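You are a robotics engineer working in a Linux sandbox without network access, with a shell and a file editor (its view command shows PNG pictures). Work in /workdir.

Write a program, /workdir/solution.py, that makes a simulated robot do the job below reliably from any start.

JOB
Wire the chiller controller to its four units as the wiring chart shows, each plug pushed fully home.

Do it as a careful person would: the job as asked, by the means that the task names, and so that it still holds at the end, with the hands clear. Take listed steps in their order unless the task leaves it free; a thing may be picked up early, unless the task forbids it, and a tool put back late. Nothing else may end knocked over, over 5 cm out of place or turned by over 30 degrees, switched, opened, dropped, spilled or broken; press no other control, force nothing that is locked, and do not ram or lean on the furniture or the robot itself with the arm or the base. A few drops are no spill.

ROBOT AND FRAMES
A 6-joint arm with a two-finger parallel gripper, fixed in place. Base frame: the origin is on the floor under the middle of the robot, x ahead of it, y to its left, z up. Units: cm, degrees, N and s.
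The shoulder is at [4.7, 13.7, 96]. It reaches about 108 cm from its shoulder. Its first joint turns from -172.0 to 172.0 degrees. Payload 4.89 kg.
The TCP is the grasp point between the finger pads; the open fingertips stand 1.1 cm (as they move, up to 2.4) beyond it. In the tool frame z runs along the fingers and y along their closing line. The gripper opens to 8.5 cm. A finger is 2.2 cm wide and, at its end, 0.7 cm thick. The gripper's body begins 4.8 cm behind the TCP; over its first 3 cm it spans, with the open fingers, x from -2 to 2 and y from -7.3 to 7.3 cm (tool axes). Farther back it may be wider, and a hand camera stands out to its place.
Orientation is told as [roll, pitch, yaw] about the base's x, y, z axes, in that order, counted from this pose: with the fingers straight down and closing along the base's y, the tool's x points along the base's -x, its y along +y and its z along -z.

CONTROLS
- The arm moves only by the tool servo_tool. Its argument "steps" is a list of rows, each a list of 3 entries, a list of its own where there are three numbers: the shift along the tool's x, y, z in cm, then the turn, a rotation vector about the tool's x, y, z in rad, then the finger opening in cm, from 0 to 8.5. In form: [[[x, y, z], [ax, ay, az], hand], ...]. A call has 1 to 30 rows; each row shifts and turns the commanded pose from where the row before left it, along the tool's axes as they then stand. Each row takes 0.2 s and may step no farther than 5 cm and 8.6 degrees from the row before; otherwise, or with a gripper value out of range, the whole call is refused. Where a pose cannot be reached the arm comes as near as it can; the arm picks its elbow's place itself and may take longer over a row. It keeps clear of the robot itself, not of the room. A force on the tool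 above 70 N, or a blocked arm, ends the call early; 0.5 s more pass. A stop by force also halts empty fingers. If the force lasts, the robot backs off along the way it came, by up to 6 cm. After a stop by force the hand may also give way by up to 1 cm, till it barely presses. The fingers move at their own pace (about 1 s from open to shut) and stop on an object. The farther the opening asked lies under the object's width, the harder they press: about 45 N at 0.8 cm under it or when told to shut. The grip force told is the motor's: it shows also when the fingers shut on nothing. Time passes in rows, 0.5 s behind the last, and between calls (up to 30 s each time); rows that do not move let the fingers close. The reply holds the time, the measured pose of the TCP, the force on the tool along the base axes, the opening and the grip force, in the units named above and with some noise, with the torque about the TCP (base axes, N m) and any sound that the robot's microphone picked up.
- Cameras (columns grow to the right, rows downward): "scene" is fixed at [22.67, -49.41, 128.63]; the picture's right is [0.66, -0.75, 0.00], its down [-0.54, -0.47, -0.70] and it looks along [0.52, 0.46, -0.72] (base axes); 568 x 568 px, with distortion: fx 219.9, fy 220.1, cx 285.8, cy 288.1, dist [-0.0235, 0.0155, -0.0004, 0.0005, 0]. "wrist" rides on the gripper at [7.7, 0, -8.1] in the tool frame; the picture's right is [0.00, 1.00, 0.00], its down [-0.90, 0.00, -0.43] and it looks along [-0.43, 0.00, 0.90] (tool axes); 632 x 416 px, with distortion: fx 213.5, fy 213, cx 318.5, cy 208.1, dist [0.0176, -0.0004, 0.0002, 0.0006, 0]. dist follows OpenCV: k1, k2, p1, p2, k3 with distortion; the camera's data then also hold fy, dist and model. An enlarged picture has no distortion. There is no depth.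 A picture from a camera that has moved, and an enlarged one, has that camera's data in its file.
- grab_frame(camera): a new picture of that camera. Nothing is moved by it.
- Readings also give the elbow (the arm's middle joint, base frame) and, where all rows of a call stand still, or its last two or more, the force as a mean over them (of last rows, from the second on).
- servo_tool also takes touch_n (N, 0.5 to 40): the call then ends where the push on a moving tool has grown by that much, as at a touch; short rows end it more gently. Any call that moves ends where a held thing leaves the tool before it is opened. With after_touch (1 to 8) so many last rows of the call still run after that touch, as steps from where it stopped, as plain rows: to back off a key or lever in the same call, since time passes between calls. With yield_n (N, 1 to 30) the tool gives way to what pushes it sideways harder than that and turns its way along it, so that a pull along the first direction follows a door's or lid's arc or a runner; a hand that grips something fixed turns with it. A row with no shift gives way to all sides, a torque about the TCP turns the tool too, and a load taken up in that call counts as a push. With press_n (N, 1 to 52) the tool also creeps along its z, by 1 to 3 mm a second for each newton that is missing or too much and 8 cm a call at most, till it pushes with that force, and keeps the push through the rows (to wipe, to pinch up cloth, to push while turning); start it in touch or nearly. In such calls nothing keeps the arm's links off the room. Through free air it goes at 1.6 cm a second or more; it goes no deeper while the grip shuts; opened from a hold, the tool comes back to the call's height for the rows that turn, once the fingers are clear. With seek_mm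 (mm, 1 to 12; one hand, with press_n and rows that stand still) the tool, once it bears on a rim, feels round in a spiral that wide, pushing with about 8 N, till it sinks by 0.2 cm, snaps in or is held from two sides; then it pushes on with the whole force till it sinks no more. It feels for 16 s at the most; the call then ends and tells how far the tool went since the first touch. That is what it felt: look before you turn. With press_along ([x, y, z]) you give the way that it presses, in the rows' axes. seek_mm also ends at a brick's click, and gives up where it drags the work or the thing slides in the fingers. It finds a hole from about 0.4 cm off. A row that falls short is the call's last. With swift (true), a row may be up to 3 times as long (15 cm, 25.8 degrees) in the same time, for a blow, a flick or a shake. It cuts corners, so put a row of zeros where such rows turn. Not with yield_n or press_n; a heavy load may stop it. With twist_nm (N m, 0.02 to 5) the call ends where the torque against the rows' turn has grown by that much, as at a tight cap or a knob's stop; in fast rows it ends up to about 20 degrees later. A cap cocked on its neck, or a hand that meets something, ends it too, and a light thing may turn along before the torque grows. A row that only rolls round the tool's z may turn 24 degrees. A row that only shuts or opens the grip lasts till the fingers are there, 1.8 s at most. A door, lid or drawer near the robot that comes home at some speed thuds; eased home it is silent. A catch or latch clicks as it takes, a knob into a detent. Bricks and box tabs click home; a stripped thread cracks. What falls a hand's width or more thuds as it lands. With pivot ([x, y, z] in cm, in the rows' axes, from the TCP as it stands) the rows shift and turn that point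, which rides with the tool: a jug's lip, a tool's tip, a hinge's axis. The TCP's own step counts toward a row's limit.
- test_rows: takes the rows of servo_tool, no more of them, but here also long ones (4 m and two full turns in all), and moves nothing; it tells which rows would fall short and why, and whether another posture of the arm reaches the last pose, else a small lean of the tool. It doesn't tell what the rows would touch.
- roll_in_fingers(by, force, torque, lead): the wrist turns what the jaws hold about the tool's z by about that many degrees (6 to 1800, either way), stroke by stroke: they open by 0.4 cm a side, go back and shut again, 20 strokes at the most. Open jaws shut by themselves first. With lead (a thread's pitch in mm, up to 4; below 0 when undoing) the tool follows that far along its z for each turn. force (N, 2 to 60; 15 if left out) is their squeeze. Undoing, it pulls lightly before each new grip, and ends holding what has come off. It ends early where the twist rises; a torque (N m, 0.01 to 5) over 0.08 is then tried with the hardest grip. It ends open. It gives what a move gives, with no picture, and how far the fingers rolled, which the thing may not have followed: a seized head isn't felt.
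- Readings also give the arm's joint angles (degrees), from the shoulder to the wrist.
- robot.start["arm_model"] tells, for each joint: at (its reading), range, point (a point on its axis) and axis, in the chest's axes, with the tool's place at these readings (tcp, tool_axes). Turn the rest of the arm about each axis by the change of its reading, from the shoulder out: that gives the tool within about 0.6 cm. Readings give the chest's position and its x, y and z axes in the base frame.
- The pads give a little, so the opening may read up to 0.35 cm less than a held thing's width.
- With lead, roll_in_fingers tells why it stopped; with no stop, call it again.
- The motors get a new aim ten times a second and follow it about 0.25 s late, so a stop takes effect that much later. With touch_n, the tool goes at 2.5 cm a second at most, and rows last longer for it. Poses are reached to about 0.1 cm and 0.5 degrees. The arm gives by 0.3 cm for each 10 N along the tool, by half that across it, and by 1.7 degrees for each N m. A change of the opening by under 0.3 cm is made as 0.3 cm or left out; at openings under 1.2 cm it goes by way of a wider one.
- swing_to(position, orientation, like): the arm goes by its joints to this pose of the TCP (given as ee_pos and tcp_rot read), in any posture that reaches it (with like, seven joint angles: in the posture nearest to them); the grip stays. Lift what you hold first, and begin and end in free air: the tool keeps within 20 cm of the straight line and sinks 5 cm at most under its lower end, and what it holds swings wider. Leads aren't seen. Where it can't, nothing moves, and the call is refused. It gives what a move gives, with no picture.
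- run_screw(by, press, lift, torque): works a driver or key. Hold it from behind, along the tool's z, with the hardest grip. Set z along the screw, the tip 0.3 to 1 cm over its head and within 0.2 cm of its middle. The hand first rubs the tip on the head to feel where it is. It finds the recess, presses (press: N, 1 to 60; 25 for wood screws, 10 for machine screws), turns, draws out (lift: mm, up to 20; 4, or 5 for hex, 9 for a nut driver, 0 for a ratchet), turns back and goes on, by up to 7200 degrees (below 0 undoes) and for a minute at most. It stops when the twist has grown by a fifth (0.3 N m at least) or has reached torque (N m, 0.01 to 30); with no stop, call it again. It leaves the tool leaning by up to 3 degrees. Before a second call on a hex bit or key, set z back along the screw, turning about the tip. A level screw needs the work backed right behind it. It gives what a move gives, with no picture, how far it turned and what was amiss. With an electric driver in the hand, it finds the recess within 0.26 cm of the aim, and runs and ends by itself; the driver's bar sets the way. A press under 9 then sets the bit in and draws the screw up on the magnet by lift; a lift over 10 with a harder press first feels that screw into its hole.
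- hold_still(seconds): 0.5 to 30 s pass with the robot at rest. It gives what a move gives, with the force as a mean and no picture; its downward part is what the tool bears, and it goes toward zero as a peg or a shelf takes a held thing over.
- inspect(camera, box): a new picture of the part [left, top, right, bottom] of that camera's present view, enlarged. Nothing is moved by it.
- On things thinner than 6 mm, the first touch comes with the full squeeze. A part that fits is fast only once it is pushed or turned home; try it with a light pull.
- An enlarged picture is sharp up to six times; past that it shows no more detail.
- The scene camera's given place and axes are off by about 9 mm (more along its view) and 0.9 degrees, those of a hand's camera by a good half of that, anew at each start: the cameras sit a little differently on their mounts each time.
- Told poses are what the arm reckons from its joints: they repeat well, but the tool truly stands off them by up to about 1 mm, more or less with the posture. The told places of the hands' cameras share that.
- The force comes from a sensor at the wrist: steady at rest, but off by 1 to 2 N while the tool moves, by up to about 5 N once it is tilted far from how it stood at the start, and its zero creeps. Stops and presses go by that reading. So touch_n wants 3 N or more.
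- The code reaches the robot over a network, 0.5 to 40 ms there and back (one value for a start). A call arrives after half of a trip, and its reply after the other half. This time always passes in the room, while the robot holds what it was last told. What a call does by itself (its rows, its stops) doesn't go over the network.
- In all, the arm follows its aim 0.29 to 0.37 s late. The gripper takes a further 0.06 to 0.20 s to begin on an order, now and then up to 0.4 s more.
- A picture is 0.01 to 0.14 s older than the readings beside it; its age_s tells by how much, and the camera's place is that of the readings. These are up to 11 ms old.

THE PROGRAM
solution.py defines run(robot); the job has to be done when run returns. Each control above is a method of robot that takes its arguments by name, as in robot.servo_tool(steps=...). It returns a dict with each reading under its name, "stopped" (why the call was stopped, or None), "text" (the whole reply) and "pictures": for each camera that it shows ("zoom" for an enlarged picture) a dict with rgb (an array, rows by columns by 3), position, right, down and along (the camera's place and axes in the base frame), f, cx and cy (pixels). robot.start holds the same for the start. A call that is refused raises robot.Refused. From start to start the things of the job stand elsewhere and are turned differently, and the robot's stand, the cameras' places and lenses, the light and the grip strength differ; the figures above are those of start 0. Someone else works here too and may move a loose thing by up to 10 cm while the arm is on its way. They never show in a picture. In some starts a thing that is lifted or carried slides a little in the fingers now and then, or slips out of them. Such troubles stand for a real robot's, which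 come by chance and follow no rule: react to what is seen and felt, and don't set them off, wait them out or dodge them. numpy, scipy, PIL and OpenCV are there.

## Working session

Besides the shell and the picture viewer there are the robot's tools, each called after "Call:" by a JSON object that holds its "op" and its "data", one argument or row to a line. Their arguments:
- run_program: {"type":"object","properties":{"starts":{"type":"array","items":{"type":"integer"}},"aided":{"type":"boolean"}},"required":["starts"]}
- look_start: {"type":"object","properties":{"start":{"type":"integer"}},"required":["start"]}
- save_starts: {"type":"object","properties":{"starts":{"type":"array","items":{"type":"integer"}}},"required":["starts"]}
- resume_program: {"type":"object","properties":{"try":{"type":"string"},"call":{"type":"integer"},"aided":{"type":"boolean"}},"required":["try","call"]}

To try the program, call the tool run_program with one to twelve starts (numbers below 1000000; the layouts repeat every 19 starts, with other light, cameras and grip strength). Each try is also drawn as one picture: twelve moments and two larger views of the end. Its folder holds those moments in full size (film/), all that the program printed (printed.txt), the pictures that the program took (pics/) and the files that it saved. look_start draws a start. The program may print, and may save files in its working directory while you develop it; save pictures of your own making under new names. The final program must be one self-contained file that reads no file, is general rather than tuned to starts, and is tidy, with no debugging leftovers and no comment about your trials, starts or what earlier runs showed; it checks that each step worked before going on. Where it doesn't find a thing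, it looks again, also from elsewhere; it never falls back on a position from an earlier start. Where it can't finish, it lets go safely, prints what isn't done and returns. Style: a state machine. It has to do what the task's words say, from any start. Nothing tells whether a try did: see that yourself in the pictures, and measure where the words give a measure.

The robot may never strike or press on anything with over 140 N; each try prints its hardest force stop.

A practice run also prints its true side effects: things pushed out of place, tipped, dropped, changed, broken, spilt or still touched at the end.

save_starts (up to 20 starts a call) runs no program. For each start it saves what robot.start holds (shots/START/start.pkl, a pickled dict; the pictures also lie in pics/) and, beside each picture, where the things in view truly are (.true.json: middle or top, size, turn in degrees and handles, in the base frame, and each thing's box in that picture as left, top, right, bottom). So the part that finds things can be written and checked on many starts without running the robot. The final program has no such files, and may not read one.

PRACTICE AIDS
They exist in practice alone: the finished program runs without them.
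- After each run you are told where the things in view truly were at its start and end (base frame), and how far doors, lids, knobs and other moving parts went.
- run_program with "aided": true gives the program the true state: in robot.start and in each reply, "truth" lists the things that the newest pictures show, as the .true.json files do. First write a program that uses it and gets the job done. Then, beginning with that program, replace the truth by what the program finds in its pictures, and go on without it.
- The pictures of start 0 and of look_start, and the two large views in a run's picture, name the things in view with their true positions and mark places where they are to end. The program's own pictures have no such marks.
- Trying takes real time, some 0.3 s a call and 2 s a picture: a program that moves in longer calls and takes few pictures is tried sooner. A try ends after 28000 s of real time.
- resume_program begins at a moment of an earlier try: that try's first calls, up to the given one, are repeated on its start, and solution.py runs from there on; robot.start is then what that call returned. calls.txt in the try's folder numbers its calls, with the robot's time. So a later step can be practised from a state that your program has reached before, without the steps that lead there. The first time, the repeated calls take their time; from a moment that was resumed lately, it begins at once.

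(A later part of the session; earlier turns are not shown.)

```bash
cd /workdir && ls -la . dev src && wc -l src/*.py && cat src/a_head.py src/c_arm.py
```

```text
.:
total 116
drwxr-xr-x   9 agent agent  4096 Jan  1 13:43 .
drwxr-xr-x  22 root  root   4096 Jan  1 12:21 ..
drwxr-xr-x   2 agent agent  4096 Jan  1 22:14 __pycache__
drwxr-xr-x   2 agent agent  4096 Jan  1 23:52 dev
drwxr-xr-x   2 agent agent  4096 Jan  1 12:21 pics
drwxr-xr-x 133 agent agent  4096 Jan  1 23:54 runs
drwxr-xr-x  21 agent agent  4096 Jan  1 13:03 shots
-rw-r--r--   1 agent agent 78176 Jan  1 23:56 solution.py
drwxr-xr-x   2 agent agent  4096 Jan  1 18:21 src
drwxr-xr-x   3 agent agent  4096 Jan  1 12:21 start0

dev:
total 276
drwxr-xr-x 2 agent agent  4096 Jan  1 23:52 .
drwxr-xr-x 9 agent agent  4096 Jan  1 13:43 ..
-rw-r--r-- 1 agent agent  1406 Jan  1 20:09 aimstat.py
-rw-r--r-- 1 agent agent  2666 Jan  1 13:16 base.py
-rwxr-xr-x 1 agent agent   266 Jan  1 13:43 build.sh
-rw-r--r-- 1 agent agent  2819 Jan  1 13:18 cal0.py
-rw-r--r-- 1 agent agent   611 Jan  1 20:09 cuts.py
-rw-r--r-- 1 agent agent  2365 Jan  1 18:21 cyc.py
-rw-r--r-- 1 agent agent   531 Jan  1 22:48 ends.py
-rw-r--r-- 1 agent agent  3283 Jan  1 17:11 exp1.py
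-rw-r--r-- 1 agent agent 78176 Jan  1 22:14 final_candidate_1.py
-rw-r--r-- 1 agent agent  2184 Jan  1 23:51 final_gaps.py
-rw-r--r-- 1 agent agent  1789 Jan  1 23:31 gaps.py
-rw-r--r-- 1 agent agent   722 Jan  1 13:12 geo.py
-rw-r--r-- 1 agent agent   945 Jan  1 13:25 hue.py
-rw-r--r-- 1 agent agent   648 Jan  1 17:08 hue2.py
-rw-r--r-- 1 agent agent  1679 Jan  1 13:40 ik.py
-rw-r--r-- 1 agent agent   426 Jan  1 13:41 inhand.py
-rw-r--r-- 1 agent agent   969 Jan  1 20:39 inject_a.py
-rw-r--r-- 1 agent agent  1200 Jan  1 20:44 inject_b.py
-rw-r--r-- 1 agent agent   343 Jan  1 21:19 inject_c.py
-rw-r--r-- 1 agent agent   203 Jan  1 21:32 inject_d.py
-rw-r--r-- 1 agent agent   490 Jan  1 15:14 lg.py
-rw-r--r-- 1 agent agent   644 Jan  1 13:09 mont.py
-rw-r--r-- 1 agent agent   409 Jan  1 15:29 multi.py
-rw-r--r-- 1 agent agent   760 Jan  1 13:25 plugdim.py
-rw-r--r-- 1 agent agent   675 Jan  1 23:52 rounds.py
-rw-r--r-- 1 agent agent  1591 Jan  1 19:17 see.py
-rw-r--r-- 1 agent agent 73384 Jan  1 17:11 sol_013.py
-rw-r--r-- 1 agent agent  1535 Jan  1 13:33 t1.py
-rw-r--r-- 1 agent agent   659 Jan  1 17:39 t2.py
-rw-r--r-- 1 agent agent   863 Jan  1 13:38 tops.py
-rw-r--r-- 1 agent agent   940 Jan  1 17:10 wide.py

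src:
total 116
drwxr-xr-x 2 agent agent  4096 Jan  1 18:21 .
drwxr-xr-x 9 agent agent  4096 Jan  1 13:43 ..
-rw-r--r-- 1 agent agent  3479 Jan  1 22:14 a_head.py
-rw-r--r-- 1 agent agent  4175 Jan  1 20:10 b_view.py
-rw-r--r-- 1 agent agent  5805 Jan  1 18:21 c_arm.py
-rw-r--r-- 1 agent agent  5474 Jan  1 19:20 d_equipment.py
-rw-r--r-- 1 agent agent  4268 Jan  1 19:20 e_chart.py
-rw-r--r-- 1 agent agent  8576 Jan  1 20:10 f_plugs.py
-rw-r--r-- 1 agent agent 15318 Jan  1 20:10 g_grasps.py
-rw-r--r-- 1 agent agent 31081 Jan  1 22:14 h_job.py
-rw-r--r-- 1 agent agent  2855 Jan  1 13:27 t_survey.py
-rw-r--r-- 1 agent agent  4994 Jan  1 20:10 z_debug.py
  113 src/a_head.py
   89 src/b_view.py
  133 src/c_arm.py
   98 src/d_equipment.py
   86 src/e_chart.py
  169 src/f_plugs.py
  289 src/g_grasps.py
  640 src/h_job.py
   44 src/t_survey.py
   91 src/z_debug.py
 1752 total
"""Wire the chiller controller to its four units as the wiring chart shows.

The hand camera finds the controller, is calibrated on its ports, and reads the
chart and the units' labels. Then the leads are wired one by one. A lead is lifted
clear by one plug and laid down again on top of everything else, that plug going
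into its port; then the other plug goes into its unit. Leads that would end up
under a fitted cable are laid aside first. At the end every plug is looked at.

Once the controller is found, everything is in the bench frame: the origin is on
the bench under the middle of the controller's front, x runs into the sockets,
y to the left and z up. Lengths are in cm, forces in N and angles in degrees.
"""
import itertools
from collections import Counter
from contextlib import suppress
from functools import cache, cached_property

import cv2
import numpy as np
from scipy.optimize import least_squares, linear_sum_assignment
from scipy.spatial.transform import Rotation

AHEAD, LEFT, UP = np.eye(3)

# The arm, and the hand in the tool frame.
ARM_LENGTH = 95.0
REACH_RESERVE = 3.0
WRIST_LENGTH = 22.0
CAMERA_PLACE = np.array([7.7, 0.0, -8.1])
CAMERA_SIGHT = np.array([-0.43, 0.0, 0.903])
PICTURE_SIZE = np.array([632, 416])
FINGER_ROW = 235
WIDE_OPEN = 8.5
FINGER_LENGTH = 2.4
WRIST_TURN = 140.0
GIVE = 0.03

# The equipment.
ROUGH_BENCH_HEIGHT = 75.0
REACH = 115.0
CONTROLLER_SIZE = np.array([8.0, 19.0, 9.6])
UNIT_SIZE = np.array([7.5, 8.0, 8.0])
UNIT_FITTING_HEIGHT = 17.0
CHART_BLOCK = (9.0, 25.0), (-22.0, 22.0), 27.0
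LAYING_AREA = (-27.0, -6.5), (-39.0, 50.0)
PORT_PITCH = 4.4
SOCKET_HEIGHT = 3.0
HUE_BANDS = {"red": (-14, 13), "yellow": (39, 68), "green": (110, 165), "blue": (208, 238)}

# A plug, about the middle of its body, with x towards the pin.
BODY_HALF = np.array([1.5, 0.8, 0.85])
BODY_ROUNDING = 0.3
PIN_LENGTH = 0.95
CONE_LENGTH = 1.2
CONE_RADII = (0.48, 0.3)

# A lead. It keeps a bend in its middle, so that it lies as a V of two legs.
CABLE_LENGTH = 42.0
LEG_LENGTH = 23.0
SLACK_SPAN = 27.0

# How far a plug may be from a guess, along and about its own axes.
LYING_SPREAD = (0.6, 0.6, 0.03, 1.0, 1.0, 15.0)
RESTING_SPREAD = (0.5, 0.5, 0.5, 12.0, 15.0, 10.0)
SETTLED_SPREAD = (0.2, 0.2, 0.03, 2.0, 1.0, 3.0)
HELD_SPREAD = (0.15, 0.15, 0.08, 1.0, 3.0, 1.5)
SEATED_SPREAD = (0.5, 0.1, 0.03, 5.0, 1.0, 2.0)

# Carrying and pushing.
CARRY_LANE = -10.0
CARRY_HEIGHT = 13.0
HOIST_HEIGHT = 52.0
HOIST_PITCH = 45.0
HANG_BACK = 6.5
STANDOFF = 1.8
SNAG_FORCE = 6.0
HARDEST_PUSH = 46.0
WIDEST_SEATED_GAP = 0.13
MOST_MOVES = 100


class Trouble(Exception):
    """The job cannot go on."""


def turned(yaw=0.0, pitch=0.0, roll=0.0):
    """Axes turned left by yaw, nose up by pitch and about their x by roll."""
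    return Rotation.from_euler("xyz", [roll, -pitch, yaw], degrees=True).as_matrix()


def hand_axes(yaw=0.0, lean=0.0):
    """Tool axes with the fingers down, the camera facing yaw and the hand leaning back."""
    return turned(yaw, lean) @ np.diag([-1.0, 1.0, -1.0])


def bearing(vector):
    return float(np.degrees(np.arctan2(vector[1], vector[0])))


def heading_to(angles):
    """Level unit vectors for bearings."""
    angles = np.radians(angles)
    return np.stack([np.cos(angles), np.sin(angles), np.zeros_like(angles)], axis=-1)


def wrapped(angle):
    return (angle + 180.0) % 360.0 - 180.0


def disc(diameter):
    size = int(round(diameter)) | 1
    return cv2.getStructuringElement(cv2.MORPH_ELLIPSE, (size, size))


class Arm:
    """Moves the hand to poses of the working frame and takes pictures in it."""

    def __init__(self, robot):
        self.robot = robot
        self.reading = robot.start
        self.origin, self.frame = np.zeros(3), np.eye(3)
        self.mount = np.zeros(6)
        self.white = white_of(robot.start["pictures"]["wrist"])
        self.opening = min(float(self.reading["width"]), WIDE_OPEN)
        self.goal, self.goal_axes = self.place, self.axes
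        self.lens = robot.start["pictures"]["wrist"]

    def set_frame(self, origin, yaw):
        """Work in a frame that is given in the present one."""
        turn = turned(yaw)
        self.goal, self.goal_axes = turn.T @ (self.goal - origin), turn.T @ self.goal_axes
        self.origin, self.frame = self.origin + self.frame @ origin, self.frame @ turn

    @property
    def place(self):
        return self.frame.T @ (np.array(self.reading["ee_pos"]) - self.origin)

    @property
    def axes(self):
        roll, pitch, yaw = self.reading["tcp_rot"]
        return self.frame.T @ turned(yaw, -pitch, roll) @ hand_axes()

    @property
    def force(self):
        return self.frame.T @ np.array(self.reading.get("mean force", self.reading["force"]))

    @property
    def width(self):
        return self.reading["width"]

    @property
    def base(self):
        return self.frame.T @ (np.array(self.robot.start["chest position"]) - self.origin)

    def wrist_at(self, place, axes):
        return place - WRIST_LENGTH * axes[:, 2] - self.base

    def excess(self, place, axes):
        """How far the pose is beyond the arm's reach."""
        wrist = self.wrist_at(place, axes)
        return np.hypot(*wrist[:2]) - np.sqrt(ARM_LENGTH ** 2 - wrist[2] ** 2)

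    def within_reach(self, place, axes):
        """The pose, drawn towards the robot as far as is needed to reach it."""
        return place - heading_to(bearing(self.wrist_at(place, axes))) * max(self.excess(place, axes), 0), axes

    def rows_through(self, poses, step, turn):
        rows, place, axes = [], self.goal, self.goal_axes
        for next_place, next_axes in poses:
            spin = Rotation.from_matrix(axes.T @ next_axes).as_rotvec()
            count = max(np.linalg.norm(next_place - place) / step, np.degrees(np.linalg.norm(spin)) / turn)
            count = max(1, int(np.ceil(count)))
            shift = (next_place - place) / count
            for _ in range(count):
                row = [(axes.T @ shift).tolist(), (spin / count).tolist(), self.opening]
                place, axes = place + shift, axes @ Rotation.from_rotvec(spin / count).as_matrix()
                rows.append((row, place, axes))
        return rows

    def still_row(self):
        return [[0.0, 0.0, 0.0], [0.0, 0.0, 0.0], self.opening]

    def follow(self, poses, step=4.0, turn=7.0, rest=2, **options):
        """Go through the poses in straight lines. False if the move was stopped."""
        rows = self.rows_through(poses, step, turn)
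        per_call = 30 - rest
        for first in range(0, len(rows), per_call):
            part = rows[first:first + per_call]
            pause = [self.still_row()] * (rest if first + per_call >= len(rows) else 0)
            self.reading = self.robot.servo_tool(steps=[row for row, _, _ in part] + pause, **options)
            self.goal, self.goal_axes = part[-1][1:]
            if self.reading["stopped"]:
                self.goal, self.goal_axes = self.place, self.axes
                return False
        return True

    def move(self, place, axes=None, **options):
        return self.follow([(place, self.goal_axes if axes is None else axes)], **options)

    def reach(self, place, axes, within=0.3, **options):
        """Go to a pose in free air, and make up for what the arm fell short by. False if it was stopped."""
        for _ in range(2):
            self.goal, self.goal_axes = self.place, self.axes
            if not self.move(place, axes, **options):
                return False
            if self.is_at(place, axes, within):
                break
        return True

    def is_at(self, place, axes, within):
        askew = np.degrees(Rotation.from_matrix(axes.T @ self.axes).magnitude())
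        return np.linalg.norm(self.place - place) < within and askew < 1.0 + 2 * within

    def grip(self, opening):
        self.opening = float(opening)
        self.reading = self.robot.servo_tool(steps=[self.still_row()] * 3)

    def heard(self, sound):
        return sound in str(self.reading.get("heard"))

    def view(self, picture):
        return View(picture, self.origin, self.frame, self.mount, self.white)

    def look(self, point=None, zoom=1.0):
        """A hand camera picture, enlarged round the point if one is given."""
        if point is None:
            return self.view(self.robot.grab_frame(camera="wrist")["pictures"]["wrist"])
        sight = self.frame @ self.axes
        camera = dict(self.lens, position=self.origin + self.frame @ self.place + sight @ CAMERA_PLACE,
                      right=sight[:, 1], along=sight @ CAMERA_SIGHT, down=np.cross(sight @ CAMERA_SIGHT, sight[:, 1]))
        half = PICTURE_SIZE / zoom / 2
        middle = np.clip(self.view(camera).project(point), half, PICTURE_SIZE - half)
        box = [int(round(edge)) for edge in (*(middle - half), *(middle + half))]
        return self.view(self.robot.inspect(camera="wrist", box=box)["pictures"]["zoom"])


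def pose_facing(point, distance, yaw=0.0, lean=20.0):
    """The hand's pose that has the point in the middle of the camera's picture."""
    axes = hand_axes(yaw, lean)
    return point - axes @ (CAMERA_PLACE + distance * CAMERA_SIGHT), axes


def pose_with_camera_at(eye, yaw=0.0, lean=0.0):
    axes = hand_axes(yaw, lean)
    return eye - axes @ CAMERA_PLACE, axes
```

```bash
cd /workdir && cat src/h_job.py
```

```text
class Socket:
    """A port of the controller or a unit's socket, and the lead that belongs in it."""

    def __init__(self, place, is_port):
        self.place, self.is_port = place, is_port
        self.colour = None
        self.filled = self.stands_off = False
        self.further_pushes = 0

    def __str__(self):
        return f"the {self.colour} lead's plug at {'the controller' if self.is_port else 'its unit'}"

    def plug(self, gap=0.0):
        """The socket's plug, with that gap between its body and the face."""
        return Plug(self.colour, self.place - (BODY_HALF[0] + gap) * AHEAD, np.eye(3))


class Wiring:
    """The job as a state machine: each state is a method that returns the next one."""

    def __init__(self, robot):
        self.robot = robot
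        self.arm = Arm(robot)
        self.setbacks, self.moves = Counter(), 0

        # The equipment: sockets (ports first), where pictures showed them, and obstacles.
        self.sockets, self.sightings, self.blocks = [], [], []

        # The last survey, and how often it has been repeated for a missing lead.
        self.bench, self.loose, self.searches = None, [], 0

        # What has been tried: plugs that failed, spots pinched, leads drawn back and leads put down.
        self.awkward, self.pinched, self.drawn, self.shifts = [], [], set(), Counter()

        # The plug in work: its close pictures, its grasp and its pose in the tool frame while held.
        self.plug = self.views = self.grasp = self.held = None

        # Where it goes: a socket and the pose aimed at there, or a spot on the bench; and its lead's course.
        self.target = self.aimed = self.spot = self.course = None

    def run(self):
        state = self.find_controller
        try:
            while state:
                state = state()
        except (Trouble, self.robot.Refused, ValueError, cv2.error) as trouble:
            print("Stopped:", trouble)
            self.withdraw()
        self.report()

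    def setback(self, what, allowed):
        """Count a step that didn't work, and give up if it happens too often."""
        self.setbacks[what] += 1
        if self.setbacks[what] > allowed:
            raise Trouble(what)

    def travel(self, place, axes):
        """Move the empty hand through free air."""
        if not self.arm.reach(place, axes):
            self.arm.move(self.arm.place + 4 * UP)
            self.setback("something is in the arm's way", 6)

    # Getting to know the bench.

    def find_controller(self):
        arm, scene = self.arm, self.robot.start["pictures"]["scene"]
        heading = bearing_of_leads(View(scene, white=white_of(scene)))
        heading = bearing(arm.place) if heading is None else heading
        for turn, radius in ((0, 46), (0, 58), (20, 50), (-20, 50), (-45, 50), (-20, 38), (20, 38), (45, 50)):
            self.travel(*pose_with_camera_at(turned(heading + turn) @ [radius, 0, 118], heading + turn, 26))
            for middle, yaw in dark_boxes(arm.look()):
                self.travel(*pose_facing(middle, 42, yaw, 20))
                view = arm.look(middle, 2.4)
                for slant in (0, -20, 20):
                    row = find_port_row(view, middle, yaw + slant)
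                    if row:
                        arm.set_frame(row[0] - SOCKET_HEIGHT * UP, row[1])
                        self.sockets = [Socket(place, True) for place in ports_about(SOCKET_HEIGHT * UP, 0)]
                        return self.calibrate
        raise Trouble("the controller wasn't found")

    def sight(self, view, indices):
        """Note where the picture shows these sockets."""
        for index in indices:
            socket = self.sockets[index]
            marks = socket_marks(view, socket.place, socket.is_port, 1.5, 1.5)
            if marks and marks[0][0] > 0.7:
                self.sightings.append((view.picture, index, marks[0][1]))

    def refine(self):
        """Fit the camera's mount, the sockets and the bench frame to all sightings. False if they don't do."""
        if min(Counter(index for _, index, _ in self.sightings)[index] for index in range(len(self.sockets))) < 2:
            return False
        self.arm.mount, places, miss = adjust(self.arm, self.sightings, [socket.place for socket in self.sockets])
        origin, yaw = places[:4].mean(axis=0) - SOCKET_HEIGHT * UP, bearing(places[0] - places[3]) - 90
        self.arm.set_frame(origin, yaw)
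        for socket, place in zip(self.sockets, places):
            socket.place = (place - origin) @ turned(yaw)
        return miss < 1.0

    def calibrate(self):
        middle = SOCKET_HEIGHT * UP
        self.sightings = []
        for yaw, lean, distance in ((0, 20, 27), (-35, 20, 26), (0, 42, 26), (35, 20, 26), (0, 0, 25), (0, 20, 22)):
            self.travel(*pose_facing(middle, distance, yaw, lean))
            self.sight(self.arm.look(middle, distance / 8), range(4))
            if len(self.sightings) == 4:
                self.recentre_ports()
        if self.refine():
            return self.find_units
        self.setback("the ports can't be made out", 2)
        return self.calibrate

    def recentre_ports(self):
        """Put the ports on the lines of sight of the first close picture."""
        for picture, index, pixel in self.sightings:
            self.sockets[index].place = self.arm.view(picture).meet(pixel, 0, 0.0)[0]

    def find_units(self):
        arm, again = self.arm, self.setbacks["the units weren't found"]
        self.sockets, self.sightings = self.sockets[:4], [seen for seen in self.sightings if seen[1] < 4]
        marks = []
        for side in (1, -1):
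            self.travel(*pose_with_camera_at(np.array([-28.0, side * (12 + 6 * again), 30 - 3 * again]), 0, 42))
            middle = np.array([0, side * 28, SOCKET_HEIGHT])
            view = arm.look(middle, 2.4)
            marks += [(score, view.meet(pixel, 0, 0.0)[0])
                      for score, pixel in socket_marks(view, middle, False, 17, 0.7, step=0.05)]
        likeliest = sorted(marks, key=lambda mark: -mark[0])[:4]
        places = sorted((place for _, place in likeliest), key=lambda place: -place[1])
        self.sockets += [Socket(place, False) for place in places]
        for index, socket in list(enumerate(self.sockets))[4:]:
            for yaw, lean in ((-22, 20), (0, 32), (22, 20)):
                self.travel(*pose_facing(socket.place, 24, yaw, lean))
                self.sight(arm.look(socket.place + UP, 5), [index])
        if len(places) == 4 and self.refine():
            self.blocks = equipment_blocks([socket.place for socket in self.sockets[4:]])
            return self.read_chart
        self.setback("the units weren't found", 3)
        return self.find_units

    def read_chart(self):
        arm, again = self.arm, self.setbacks["the chart can't be read"]
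        ports, units = self.sockets[:4], self.sockets[4:]
        if again:
            self.sightings = []
            for index, socket in enumerate(self.sockets):
                self.travel(*pose_facing(socket.place, 22 + again, 8 * (again - 2), 36))
                self.sightings.append((arm.look(socket.place + UP, 4.5).picture, index, None))
        prints = [print_over_socket(self.head_on_view(index), socket.place, socket.is_port)
                  for index, socket in enumerate(self.sockets)]
        self.travel(*pose_with_camera_at(np.array([-26.0 + 2 * again, 3.0 * again * (-1) ** again, 32]), 0, 45))
        rows = chart_rows(arm.look(np.array([14.0, 0, 14]), 2.2))
        numbers = rows and pair_up([row[1] for row in rows], prints[:4], (16, 24))
        names = rows and pair_up([row[2] for row in rows], prints[4:], (128, 16))
        if not (numbers and names):
            self.setback("the chart can't be read", 4)
            return self.read_chart
        for (colour, _, _), port, unit in zip(rows, numbers, names):
            ports[port].colour = units[unit].colour = colour
        arm.grip(3.2)
        return self.survey

    def head_on_view(self, index):
        views = [self.arm.view(picture) for picture, seen, _ in self.sightings if seen == index]
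        return max(views, key=lambda view: view.axes[0, 2])

    # Deciding what to do next.

    def sockets_of(self, colour):
        return [socket for socket in self.sockets if socket.colour == colour]

    def open_sockets(self, colour):
        return [socket for socket in self.sockets_of(colour) if not socket.filled]

    def seated_plugs(self):
        return [socket.plug() for socket in self.sockets if socket.filled]

    def loose_of(self, colour):
        return [plug for plug in self.loose if plug.colour == colour]

    def loose_colours(self):
        return [colour for colour in HUE_BANDS if self.loose_of(colour)]

    def others_than(self, plug):
        return [other for other in self.loose + self.seated_plugs() if not other.is_near(plug, 1.45)]

    def obstacles(self, plug):
        """The equipment and all plugs but this one."""
        return self.blocks + [plug_block(other) for other in self.others_than(plug)]

    def partner_of(self, plug):
        """Where the lead's other plug is, as far as that is known."""
        return next((other.place for other in self.others_than(plug) if other.colour == plug.colour), plug.place)

    def failures_at(self, plug):
        return sum(other.is_near(plug, 2.0) for other in self.awkward)

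    def cable_to_come(self, colour):
        return hanging_cable(*(socket.place for socket in self.sockets_of(colour)))

    def gaps_between_boxes(self):
        first, second, third, fourth = (socket.place[1] for socket in self.sockets[4:])
        edge = (CONTROLLER_SIZE[1] - UNIT_SIZE[1]) / 2
        return [(first + second) / 2, (second + edge) / 2, (third - edge) / 2, (third + fourth) / 2]

    def survey(self):
        """Look down on the bench: which plugs are in their sockets, and where do the others lie?

        While a lead's plugs are missing, look from other places, and take less certain sightings too."""
        back, outward, zoom = ((15, 0, 1.8), (7, 0, 1.6), (22, 11, 1.5))[self.searches % 3]
        views = []
        for y in sorted(self.gaps_between_boxes(), key=lambda y: -y * self.arm.place[1]):
            eye = np.array([-back, y + np.sign(y) * outward * (abs(y) > 15), 43.0])
            self.travel(*self.arm.within_reach(*pose_with_camera_at(eye, 0, -6)))
            views.append(self.arm.look(eye * [1, 1, 0], zoom))
        self.bench = BenchMap(views, self.arm.base)
        for socket in self.sockets:
            view = self.bench.view_of(socket.place)
            if socket.filled and not self.searches and not shows_plug(view, socket.plug()):
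                socket.filled = False
        found = [(merit - 0.01 * abs(plug.place[1] - view.eye[1]), plug) for view in views
                 for merit, plug in loose_plugs(view, self.seated_plugs(), self.blocks)
                 if merit > 0.45 - 0.06 * self.searches]
        self.loose = []
        for _, plug in distinct(found):
            if len(self.loose_of(plug.colour)) < len(self.open_sockets(plug.colour)):
                self.loose.append(plug)
        if self.searches < 3 and any(self.open_sockets(colour) and not self.loose_of(colour) for colour in HUE_BANDS):
            self.searches += 1
            return self.survey
        self.searches = 0
        return self.choose

    def best_plug_of(self, colour):
        def awkwardness(plug):
            return (2 * self.failures_at(plug) + 3 * is_covered(self.bench.view_of(plug.place), plug)
                    + 0.5 * self.bench.unfitness(plug)[self.bench.cells(plug.place)] + (plug.yaw / 90) ** 2)

        return min(self.loose_of(colour), key=awkwardness)

    def plan(self):
        """The order to wire the leads in, and the lead to lay aside first (or None).

        No loose lead should get under a fitted one, and a lead is only lifted once nothing lies on it."""
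        colours = self.loose_colours()
        movable = [colour for colour in colours if len(self.open_sockets(colour)) == 2 and self.shifts[colour] < 3]
        on_top = {colour: [other for other in movable if other != colour and self.bench.lies_on(other, colour)]
                  for colour in colours}
        crossed = {colour: [other for other in movable if self.bench.is_crossed(other, self.cable_to_come(colour))]
                   for colour in colours}

        def errands_for(order):
            """For each lead in turn, those that have to be laid aside before it, upper ones first."""
            gone, errands = [], []
            for lead in order:
                pending = [other for other in crossed[lead] + on_top[lead] if other != lead]
                pending += [upper for other in pending if other not in gone for upper in on_top[other]]
                errands.append(sorted(set(pending) - set(gone), key=lambda other: (len(on_top[other]), other)))
                gone += [*errands[-1], lead]
            return errands

        def cost(order):
            stuck = min(self.failures_at(plug) for plug in self.loose_of(order[0])) > 2
            begun = len(self.open_sockets(order[0])) == 1
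            errands = errands_for(order)
            return sum(map(len, errands)) + 0.01 * len(errands[0]) + (20 if stuck else -10 * begun)

        order = min(itertools.permutations(colours), key=cost)
        return order, next(iter(errands_for(order)[0]), None)

    def choose(self):
        """Pick the next plug and where it goes: into a socket (target) or to a place on the bench (spot).

        A lead that is loose at both ends also gets a course to be laid along."""
        self.target = self.spot = self.course = None
        if all(socket.filled for socket in self.sockets):
            return self.check
        self.moves += 1
        if self.moves > MOST_MOVES:
            raise Trouble("the wiring takes too many moves")
        if not self.loose:
            self.setback("a plug can't be found", 2)
            return self.survey
        order, in_the_way = self.plan()
        colour = in_the_way or order[0]
        self.plug, sockets = self.best_plug_of(colour), self.open_sockets(colour)
        if in_the_way:
            self.head_aside()
        else:
            self.target = sockets[0]
            if len(sockets) == 2:
                self.course = self.bench.course_to(colour, sockets[0].place, sockets[1].place, order)
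        return self.study

    def head_aside(self, tether=0.0):
        """Give the chosen lead a course out of the others' way; it is held that far behind its plug."""
        colour, colours = self.plug.colour, self.loose_colours()
        coming = [self.cable_to_come(other) for other in colours if other != colour]
        self.course = _, bend, end = self.bench.course_aside(colour, colours, coming, tether)
        place = end + (bend - end) * tether / LEG_LENGTH + BODY_HALF[2] * UP
        self.target, self.spot = None, Plug(colour, place, turned(bearing(end - bend)))
< truncated lines 305-324 >
...f.plug = plug = plug if confirmed > 0.45 else lying
        backwards = abs(plug.yaw) > WRIST_TURN - 5
        if confirmed > 0.45 and failures % 2 == 0 and not is_covered(above, plug):
            self.grasp = self.best_of(grasps_on(above, plug, 180 * backwards))
            if self.grasp:
                return self.turn_round if backwards else self.pick_up
        self.grasp = self.best_of(pinches_on(above, plug, self.pinched))
        return self.pinch if self.grasp else self.failed_at_plug("the fingers don't get to a plug")

    def best_of(self, options):
        """The cheapest of the grasps (cost, grasp) that the arm can make, or None."""
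        obstacles = self.obstacles(self.plug)
        for _, grasp in sorted(options, key=lambda option: option[0]):
            if (abs(grasp.yaw) < WRIST_TURN and self.arm.excess(grasp.place, grasp.axes) < REACH_RESERVE
                    and hand_clearance(grasp.place, grasp.axes, grasp.opening, obstacles) > 0.25):
                return grasp
        return None

    def turn_round(self):
        """A plug that points backwards is taken from the front, and first laid down turned round."""
        goal, partner = (self.target or self.spot).place, self.partner_of(self.plug)
        place = self.bench.clear_place(self.plug, self.plug.place, partner)
        self.target = self.course = None
        self.spot = Plug(self.plug.colour, place, turned(np.copysign(55, goal[1] - partner[1])))
        return self.pick_up

    def failed_at_plug(self, what):
        self.awkward.append(self.plug)
        self.setback(what, 20)
        return self.rise

    def hover(self):
        self.arm.opening = self.grasp.opening
        self.travel(*self.arm.within_reach(self.grasp.place + 17 * UP, self.grasp.axes))
        self.travel(self.grasp.place + 4.5 * UP, self.grasp.axes)

    def descend(self):
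        """Lower the open fingers to the grasp. False if they don't get there."""
        arm, grasp = self.arm, self.grasp
        arm.reach(grasp.place + 2.8 * UP, grasp.axes, within=0.15, step=1.0, touch_n=8)
        if arm.is_at(grasp.place + 2.8 * UP, grasp.axes, 0.4):
            arm.move(grasp.place, step=0.4, touch_n=5)
        return arm.is_at(grasp.place, grasp.axes, 0.45)

    def holding(self):
        return self.grasp.widths[0] < self.arm.width < self.grasp.widths[1]

    def grip_plug(self):
        """Shut the fingers on the plug. If they don't hold it, open them again and return False."""
        self.held = self.grasp.aligned.relative_to(self.arm.place, self.arm.axes)
        self.held.place[1] = 0.0
        self.arm.grip(0)
        if not self.holding():
            self.let_go(self.grasp.opening)
        return self.held is not None

    def pick_up(self):
        self.hover()
        close = self.arm.look(self.plug.place, 5.0)
        plug = fit_plug([*self.views, close], self.plug, RESTING_SPREAD)[0]
        plug, confirmed = fit_plug([close], plug, SETTLED_SPREAD, (0.25, 0.12))
        self.grasp = Grasp(plug, **self.grasp.style)
        if confirmed < 0.4 or not self.descend():
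            return self.failed_at_plug("the fingers don't get to a plug")
        if not self.grip_plug():
            return self.failed_at_plug("a plug can't be gripped")
        return self.carry if self.course is None else self.hoist

    def pinch(self):
        """Take the lead by its cone or cable, where the plug can't be gripped as it lies.

        A free lead slides as a whole: that gets it away from the equipment, but only hoisting untangles it."""
        colour = self.plug.colour
        self.pinched.append(self.grasp.plug.place)
        self.setback("the plugs can't be laid clear", 25)
        self.hover()
        if not self.descend():
            return self.failed_at_plug("the fingers don't get to a plug")
        if not self.grip_plug():
            return self.failed_at_plug("a plug can't be gripped")
        if self.course is None or self.plug.place[0] > LAYING_AREA[0][1] and colour not in self.drawn:
            self.drawn.add(colour)
            return self.pull_out
        self.head_aside(self.grasp.tether)
        return self.hoist

    def pull_out(self):
        """Draw the plug over the bench to a clear place."""
        arm, grasp = self.arm, self.grasp
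        start, end = grasp.place + 1.0 * UP, grasp.place + 1.0 * UP + self.bench.best_draw(self.plug, grasp.plug)
        if not arm.follow([(start, grasp.axes), (end, grasp.axes)], step=0.8, touch_n=SNAG_FORCE):
            back = start - arm.place
            arm.move(arm.place + back * min(2.5 / np.linalg.norm(back), 1), step=0.8, touch_n=SNAG_FORCE)
        self.let_go(2.6)
        return self.rise

    def let_go(self, opening):
        self.arm.grip(opening)
        self.held = None

    def lift_hand(self):
        """Raise the empty hand; if a cable hangs on it, give way to the cable until it slides off."""
        arm = self.arm
        for _ in range(8):
            if arm.place[2] > 17 or arm.move(arm.place * [1, 1, 0] + 18 * UP, step=1.0, touch_n=SNAG_FORCE):
                return True
            pull = arm.force * [1, 1, 0]
            aside = arm.place + 3 * pull / max(np.linalg.norm(pull), 2.0)
            if hand_clearance(aside, arm.axes, arm.opening, self.blocks) > 0.5:
                arm.move(aside, step=0.6, touch_n=SNAG_FORCE)
        return False

    def rise(self):
        if not self.lift_hand():
            raise Trouble("the hand is caught in the leads")
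        return self.survey

    # Carrying a plug.

    def pose_for(self, plug):
        """The hand's pose that puts the held plug where the given one is."""
        axes = plug.axes @ self.held.axes.T
        return plug.place - axes @ self.held.place, axes

    def arrival(self):
        """Where carrying ends: before the socket or over the spot."""
        if self.target:
            return self.target.plug(PIN_LENGTH + STANDOFF)
        return Plug(self.spot.colour, self.spot.place + 2.5 * UP, self.spot.axes)

    def carry_along(self, poses, then):
        if self.arm.follow(poses, step=1.0, turn=4.0, touch_n=SNAG_FORCE):
            return then
        self.arm.grip(0)
        if not self.holding():
            return self.lost_plug
        self.awkward.append(self.plug)
        self.setback("the leads keep snagging", 15)
        return self.give_up_plug

    def carry(self):
        """Take the plug a short way, over the fitted cables."""
        start, start_axes = self.arm.goal, self.arm.goal_axes
        end, axes = self.pose_for(self.arrival())
        height = min(CARRY_HEIGHT, max(start[2] + 3, end[2] + 1) + 0.6 * np.linalg.norm(end - start))
        first, last = (np.array([min(place[0], CARRY_LANE), place[1], height])
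                       for place in (0.85 * start + 0.15 * end, 0.1 * start + 0.9 * end))
        halfway = turned((bearing(-axes[:, 0]) - bearing(-start_axes[:, 0])) / 2) @ start_axes
        path = [(start + 3 * UP, start_axes), (first, start_axes), ((first + last) / 2, halfway), (last, axes),
                (end + 2 * UP, axes), (end, axes)]
        return self.carry_along(path, self.aim if self.target else self.lay_down)

    def pose_over(self, point, height, hanging=1.0, yaw=0.0):
        """The hand's pose that lets the cable hang down on the point, with the plug's nose up and outward.

        As hanging goes from 1 to 0, the plug comes to be level, at that yaw and right over the point."""
        yaw += hanging * (bearing(point - self.arm.base) - yaw)
        place = point * [1, 1, 0] + height * UP + hanging * HANG_BACK * heading_to(yaw)
        return self.arm.within_reach(*self.pose_for(Plug(self.held.colour, place, turned(yaw, hanging * HOIST_PITCH))))

    def hoist(self):
        """Peel the lead off the bench, towards its other plug, until it hangs free."""
        arm, start, partner = self.arm, self.grasp.plug.place, self.partner_of(self.plug)
        path = [(arm.goal + 3 * UP, arm.goal_axes)]
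        for share, height, hanging, back in ((0.2, 17, 0.4, 14), (0.7, 34, 1, 12), (1, HOIST_HEIGHT, 1, 9)):
            point = start + share * (partner - start)
            path.append(self.pose_over(np.minimum(point, [-back, np.inf, 0]), height, hanging, self.grasp.yaw))
        return self.carry_along(path, self.lay_out)

    def lay_out(self):
        """Set the hanging plug down at the course's start, and pay the cable out along it."""
        (free, bend, _), end = self.course, self.arrival()
        path = [self.pose_over(free, HOIST_HEIGHT)]
        for laid in np.linspace(0, 1.8, 7):
            point = free + laid * (bend - free) if laid < 1 else bend + (laid - 1) * (end.place - bend)
            height = end.place[2] + (1 - laid / 2) * CABLE_LENGTH - min(2 - laid, 1) * self.grasp.tether
            path.append(self.pose_over(point, height, min((2 - laid) / 1.2, 1), end.yaw))
        return self.carry_along([*path, self.pose_for(end)], self.aim if self.target else self.lay_down)

    def lost_plug(self):
        self.let_go(3.2)
        self.setback("the plugs keep slipping out of the fingers", 20)
        return self.rise

    def give_up_plug(self):
        """Take the held plug to a clear place nearby, to be picked up afresh."""
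        arm = self.arm
        now, partner = self.held.moved(arm.place, arm.axes), self.partner_of(self.plug)
        towards = (partner - now.place) * [1, 1, 0]
        wish = now.place + 3 * towards / max(np.linalg.norm(towards), 3.0)
        place = self.bench.clear_place(self.plug, wish, partner)
        self.target, self.spot = None, Plug(now.colour, place, turned(now.yaw))
        for _ in range(3):
            if arm.move(*self.pose_for(self.arrival()), step=1.0, turn=4.0, touch_n=SNAG_FORCE + 2):
                break
        return self.lay_down

    def lay_down(self):
        arm = self.arm
        self.shifts[self.held.colour] += 1
        place, axes = self.pose_for(self.spot)
        for _ in range(3):
            if arm.move(np.append(arm.goal[:2], place[2]), axes, step=0.5, touch_n=4) or arm.place[2] < place[2] + 3:
                break
        self.let_go(2.8)
        return self.rise

    # Plugging it in.

    def aim(self):
        """See how the plug sits in the fingers, and just where the socket is."""
        arm, socket = self.arm, self.target
        if not self.holding():
            return self.lost_plug
        expected = self.held.moved(arm.place, arm.axes)
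        view = arm.look(expected.at([-0.4, 0, 0]), 3.8)
        shape = PLUG_ON_SIDE if arm.width > BODY_HALF[1] + BODY_HALF[2] else UPRIGHT_PLUG
        plug, confirmed = fit_plug([view], expected, HELD_SPREAD, shape=shape)
        self.held = plug.relative_to(arm.place, arm.axes)
        marks = socket_marks(view, socket.place, socket.is_port, 0.12, 0.12)
        seen = view.meet(marks[0][1], 0, socket.place[0])[0] if marks and marks[0][0] > 0.7 else socket.place
        self.aimed = Plug(socket.colour, socket.plug().place + seen - socket.place, np.eye(3))
        if confirmed < 0.45:
            self.setback("the plugs don't sit right in the fingers", 15)
            return self.give_up_plug
        return self.enter

    def gap(self):
        """How far the held plug's body is from the socket's face."""
        return self.aimed.place[0] - self.held.moved(self.arm.place, self.arm.axes).place[0]

    def enter(self):
        arm = self.arm
        home, axes = self.pose_for(self.aimed)
        arm.reach(home - (PIN_LENGTH + 0.5) * AHEAD, axes, within=0.1, step=0.4, touch_n=6)
        arm.move(arm.goal + (self.gap() - 0.8) * AHEAD, step=0.15)
        return self.push_home

    def push(self):
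        """Push on in short steps, giving way sideways, and ease off again. True if the plug snapped in.

        After the snap the plug still slides against friction, so the push is made harder than it was till then."""
        arm, snapped, idle, enough = self.arm, False, self.arm.force[0], HARDEST_PUSH
        for _ in range(20):
            push = idle - arm.force[0]
            on_face = push > 10 and self.gap() > PIN_LENGTH - 0.2
            if push > enough or on_face or self.gap() < -0.55:
                break
            arm.move(arm.goal + 0.2 * AHEAD + GIVE / 2 * arm.force * [0, 1, 1], rest=3)
            if arm.heard("snap"):
                snapped, enough = True, min(max(push, 15) + 8, HARDEST_PUSH)
        for _ in range(2):
            arm.move(arm.goal + GIVE * (arm.force + 2 * AHEAD) * [1, 0.4, 0.4], step=0.3, rest=3)
        return snapped

    def push_home(self):
        if self.push():
            self.target.filled = True
            return self.release
        self.arm.move(self.arm.goal - (PIN_LENGTH + STANDOFF) * AHEAD, step=0.4)
        self.setback("the plugs don't go home", 12)
        return self.give_up_plug

    def release(self):
        arm = self.arm
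        self.let_go(2.7)
        arm.move(arm.goal - 3 * arm.goal_axes[:, 2], step=0.6, touch_n=SNAG_FORCE)
        return self.rise

    # Ending.

    def check(self):
        """Look closely at every plug in its socket."""
        for socket in sorted(self.sockets, key=lambda socket: -socket.place[1] * np.sign(self.arm.place[1])):
            home = socket.plug()
            view = self.look_down(home.place, home.place, 6)
            fits = [fit_plug([view], socket.plug(gap), SEATED_SPREAD) for gap in (0.0, 0.6)]
            plug, confirmed = max(fits, key=lambda fit: round(fit[1], 1))
            socket.filled = shows_plug(view, plug)
            socket.stands_off = home.place[0] - plug.place[0] > WIDEST_SEATED_GAP
            if socket.filled and socket.stands_off and socket.further_pushes < 2:
                socket.further_pushes += 1
                self.plug, self.target = plug, socket
                return self.push_again
        return None if all(socket.filled for socket in self.sockets) else self.survey

    def push_again(self):
        """Grip a plug that stands off its socket and push it home."""
        self.grasp, self.aimed = Grasp(self.plug, opening=2.7), self.target.plug()
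        self.hover()
        if self.descend():
            self.target.filled = self.grip_plug()
        if self.held:
            self.push()
        return self.release

    def withdraw(self):
        """Put down what is in the hand, and take the hand clear."""
        with suppress(self.robot.Refused):
            if self.held:
                self.give_up_plug()
                self.lay_down()
        if self.held:
            self.let_go(self.grasp.opening)
        if self.blocks:
            self.lift_hand()

    def report(self):
        if not any(socket.colour for socket in self.sockets):
            print("Not done: none of the leads is wired")
        for socket in self.sockets:
            if socket.colour and (socket.stands_off or not socket.filled):
                print("Not done:", socket, "isn't fully home" if socket.filled else "isn't in")


def run(robot):
    Wiring(robot).run()
```

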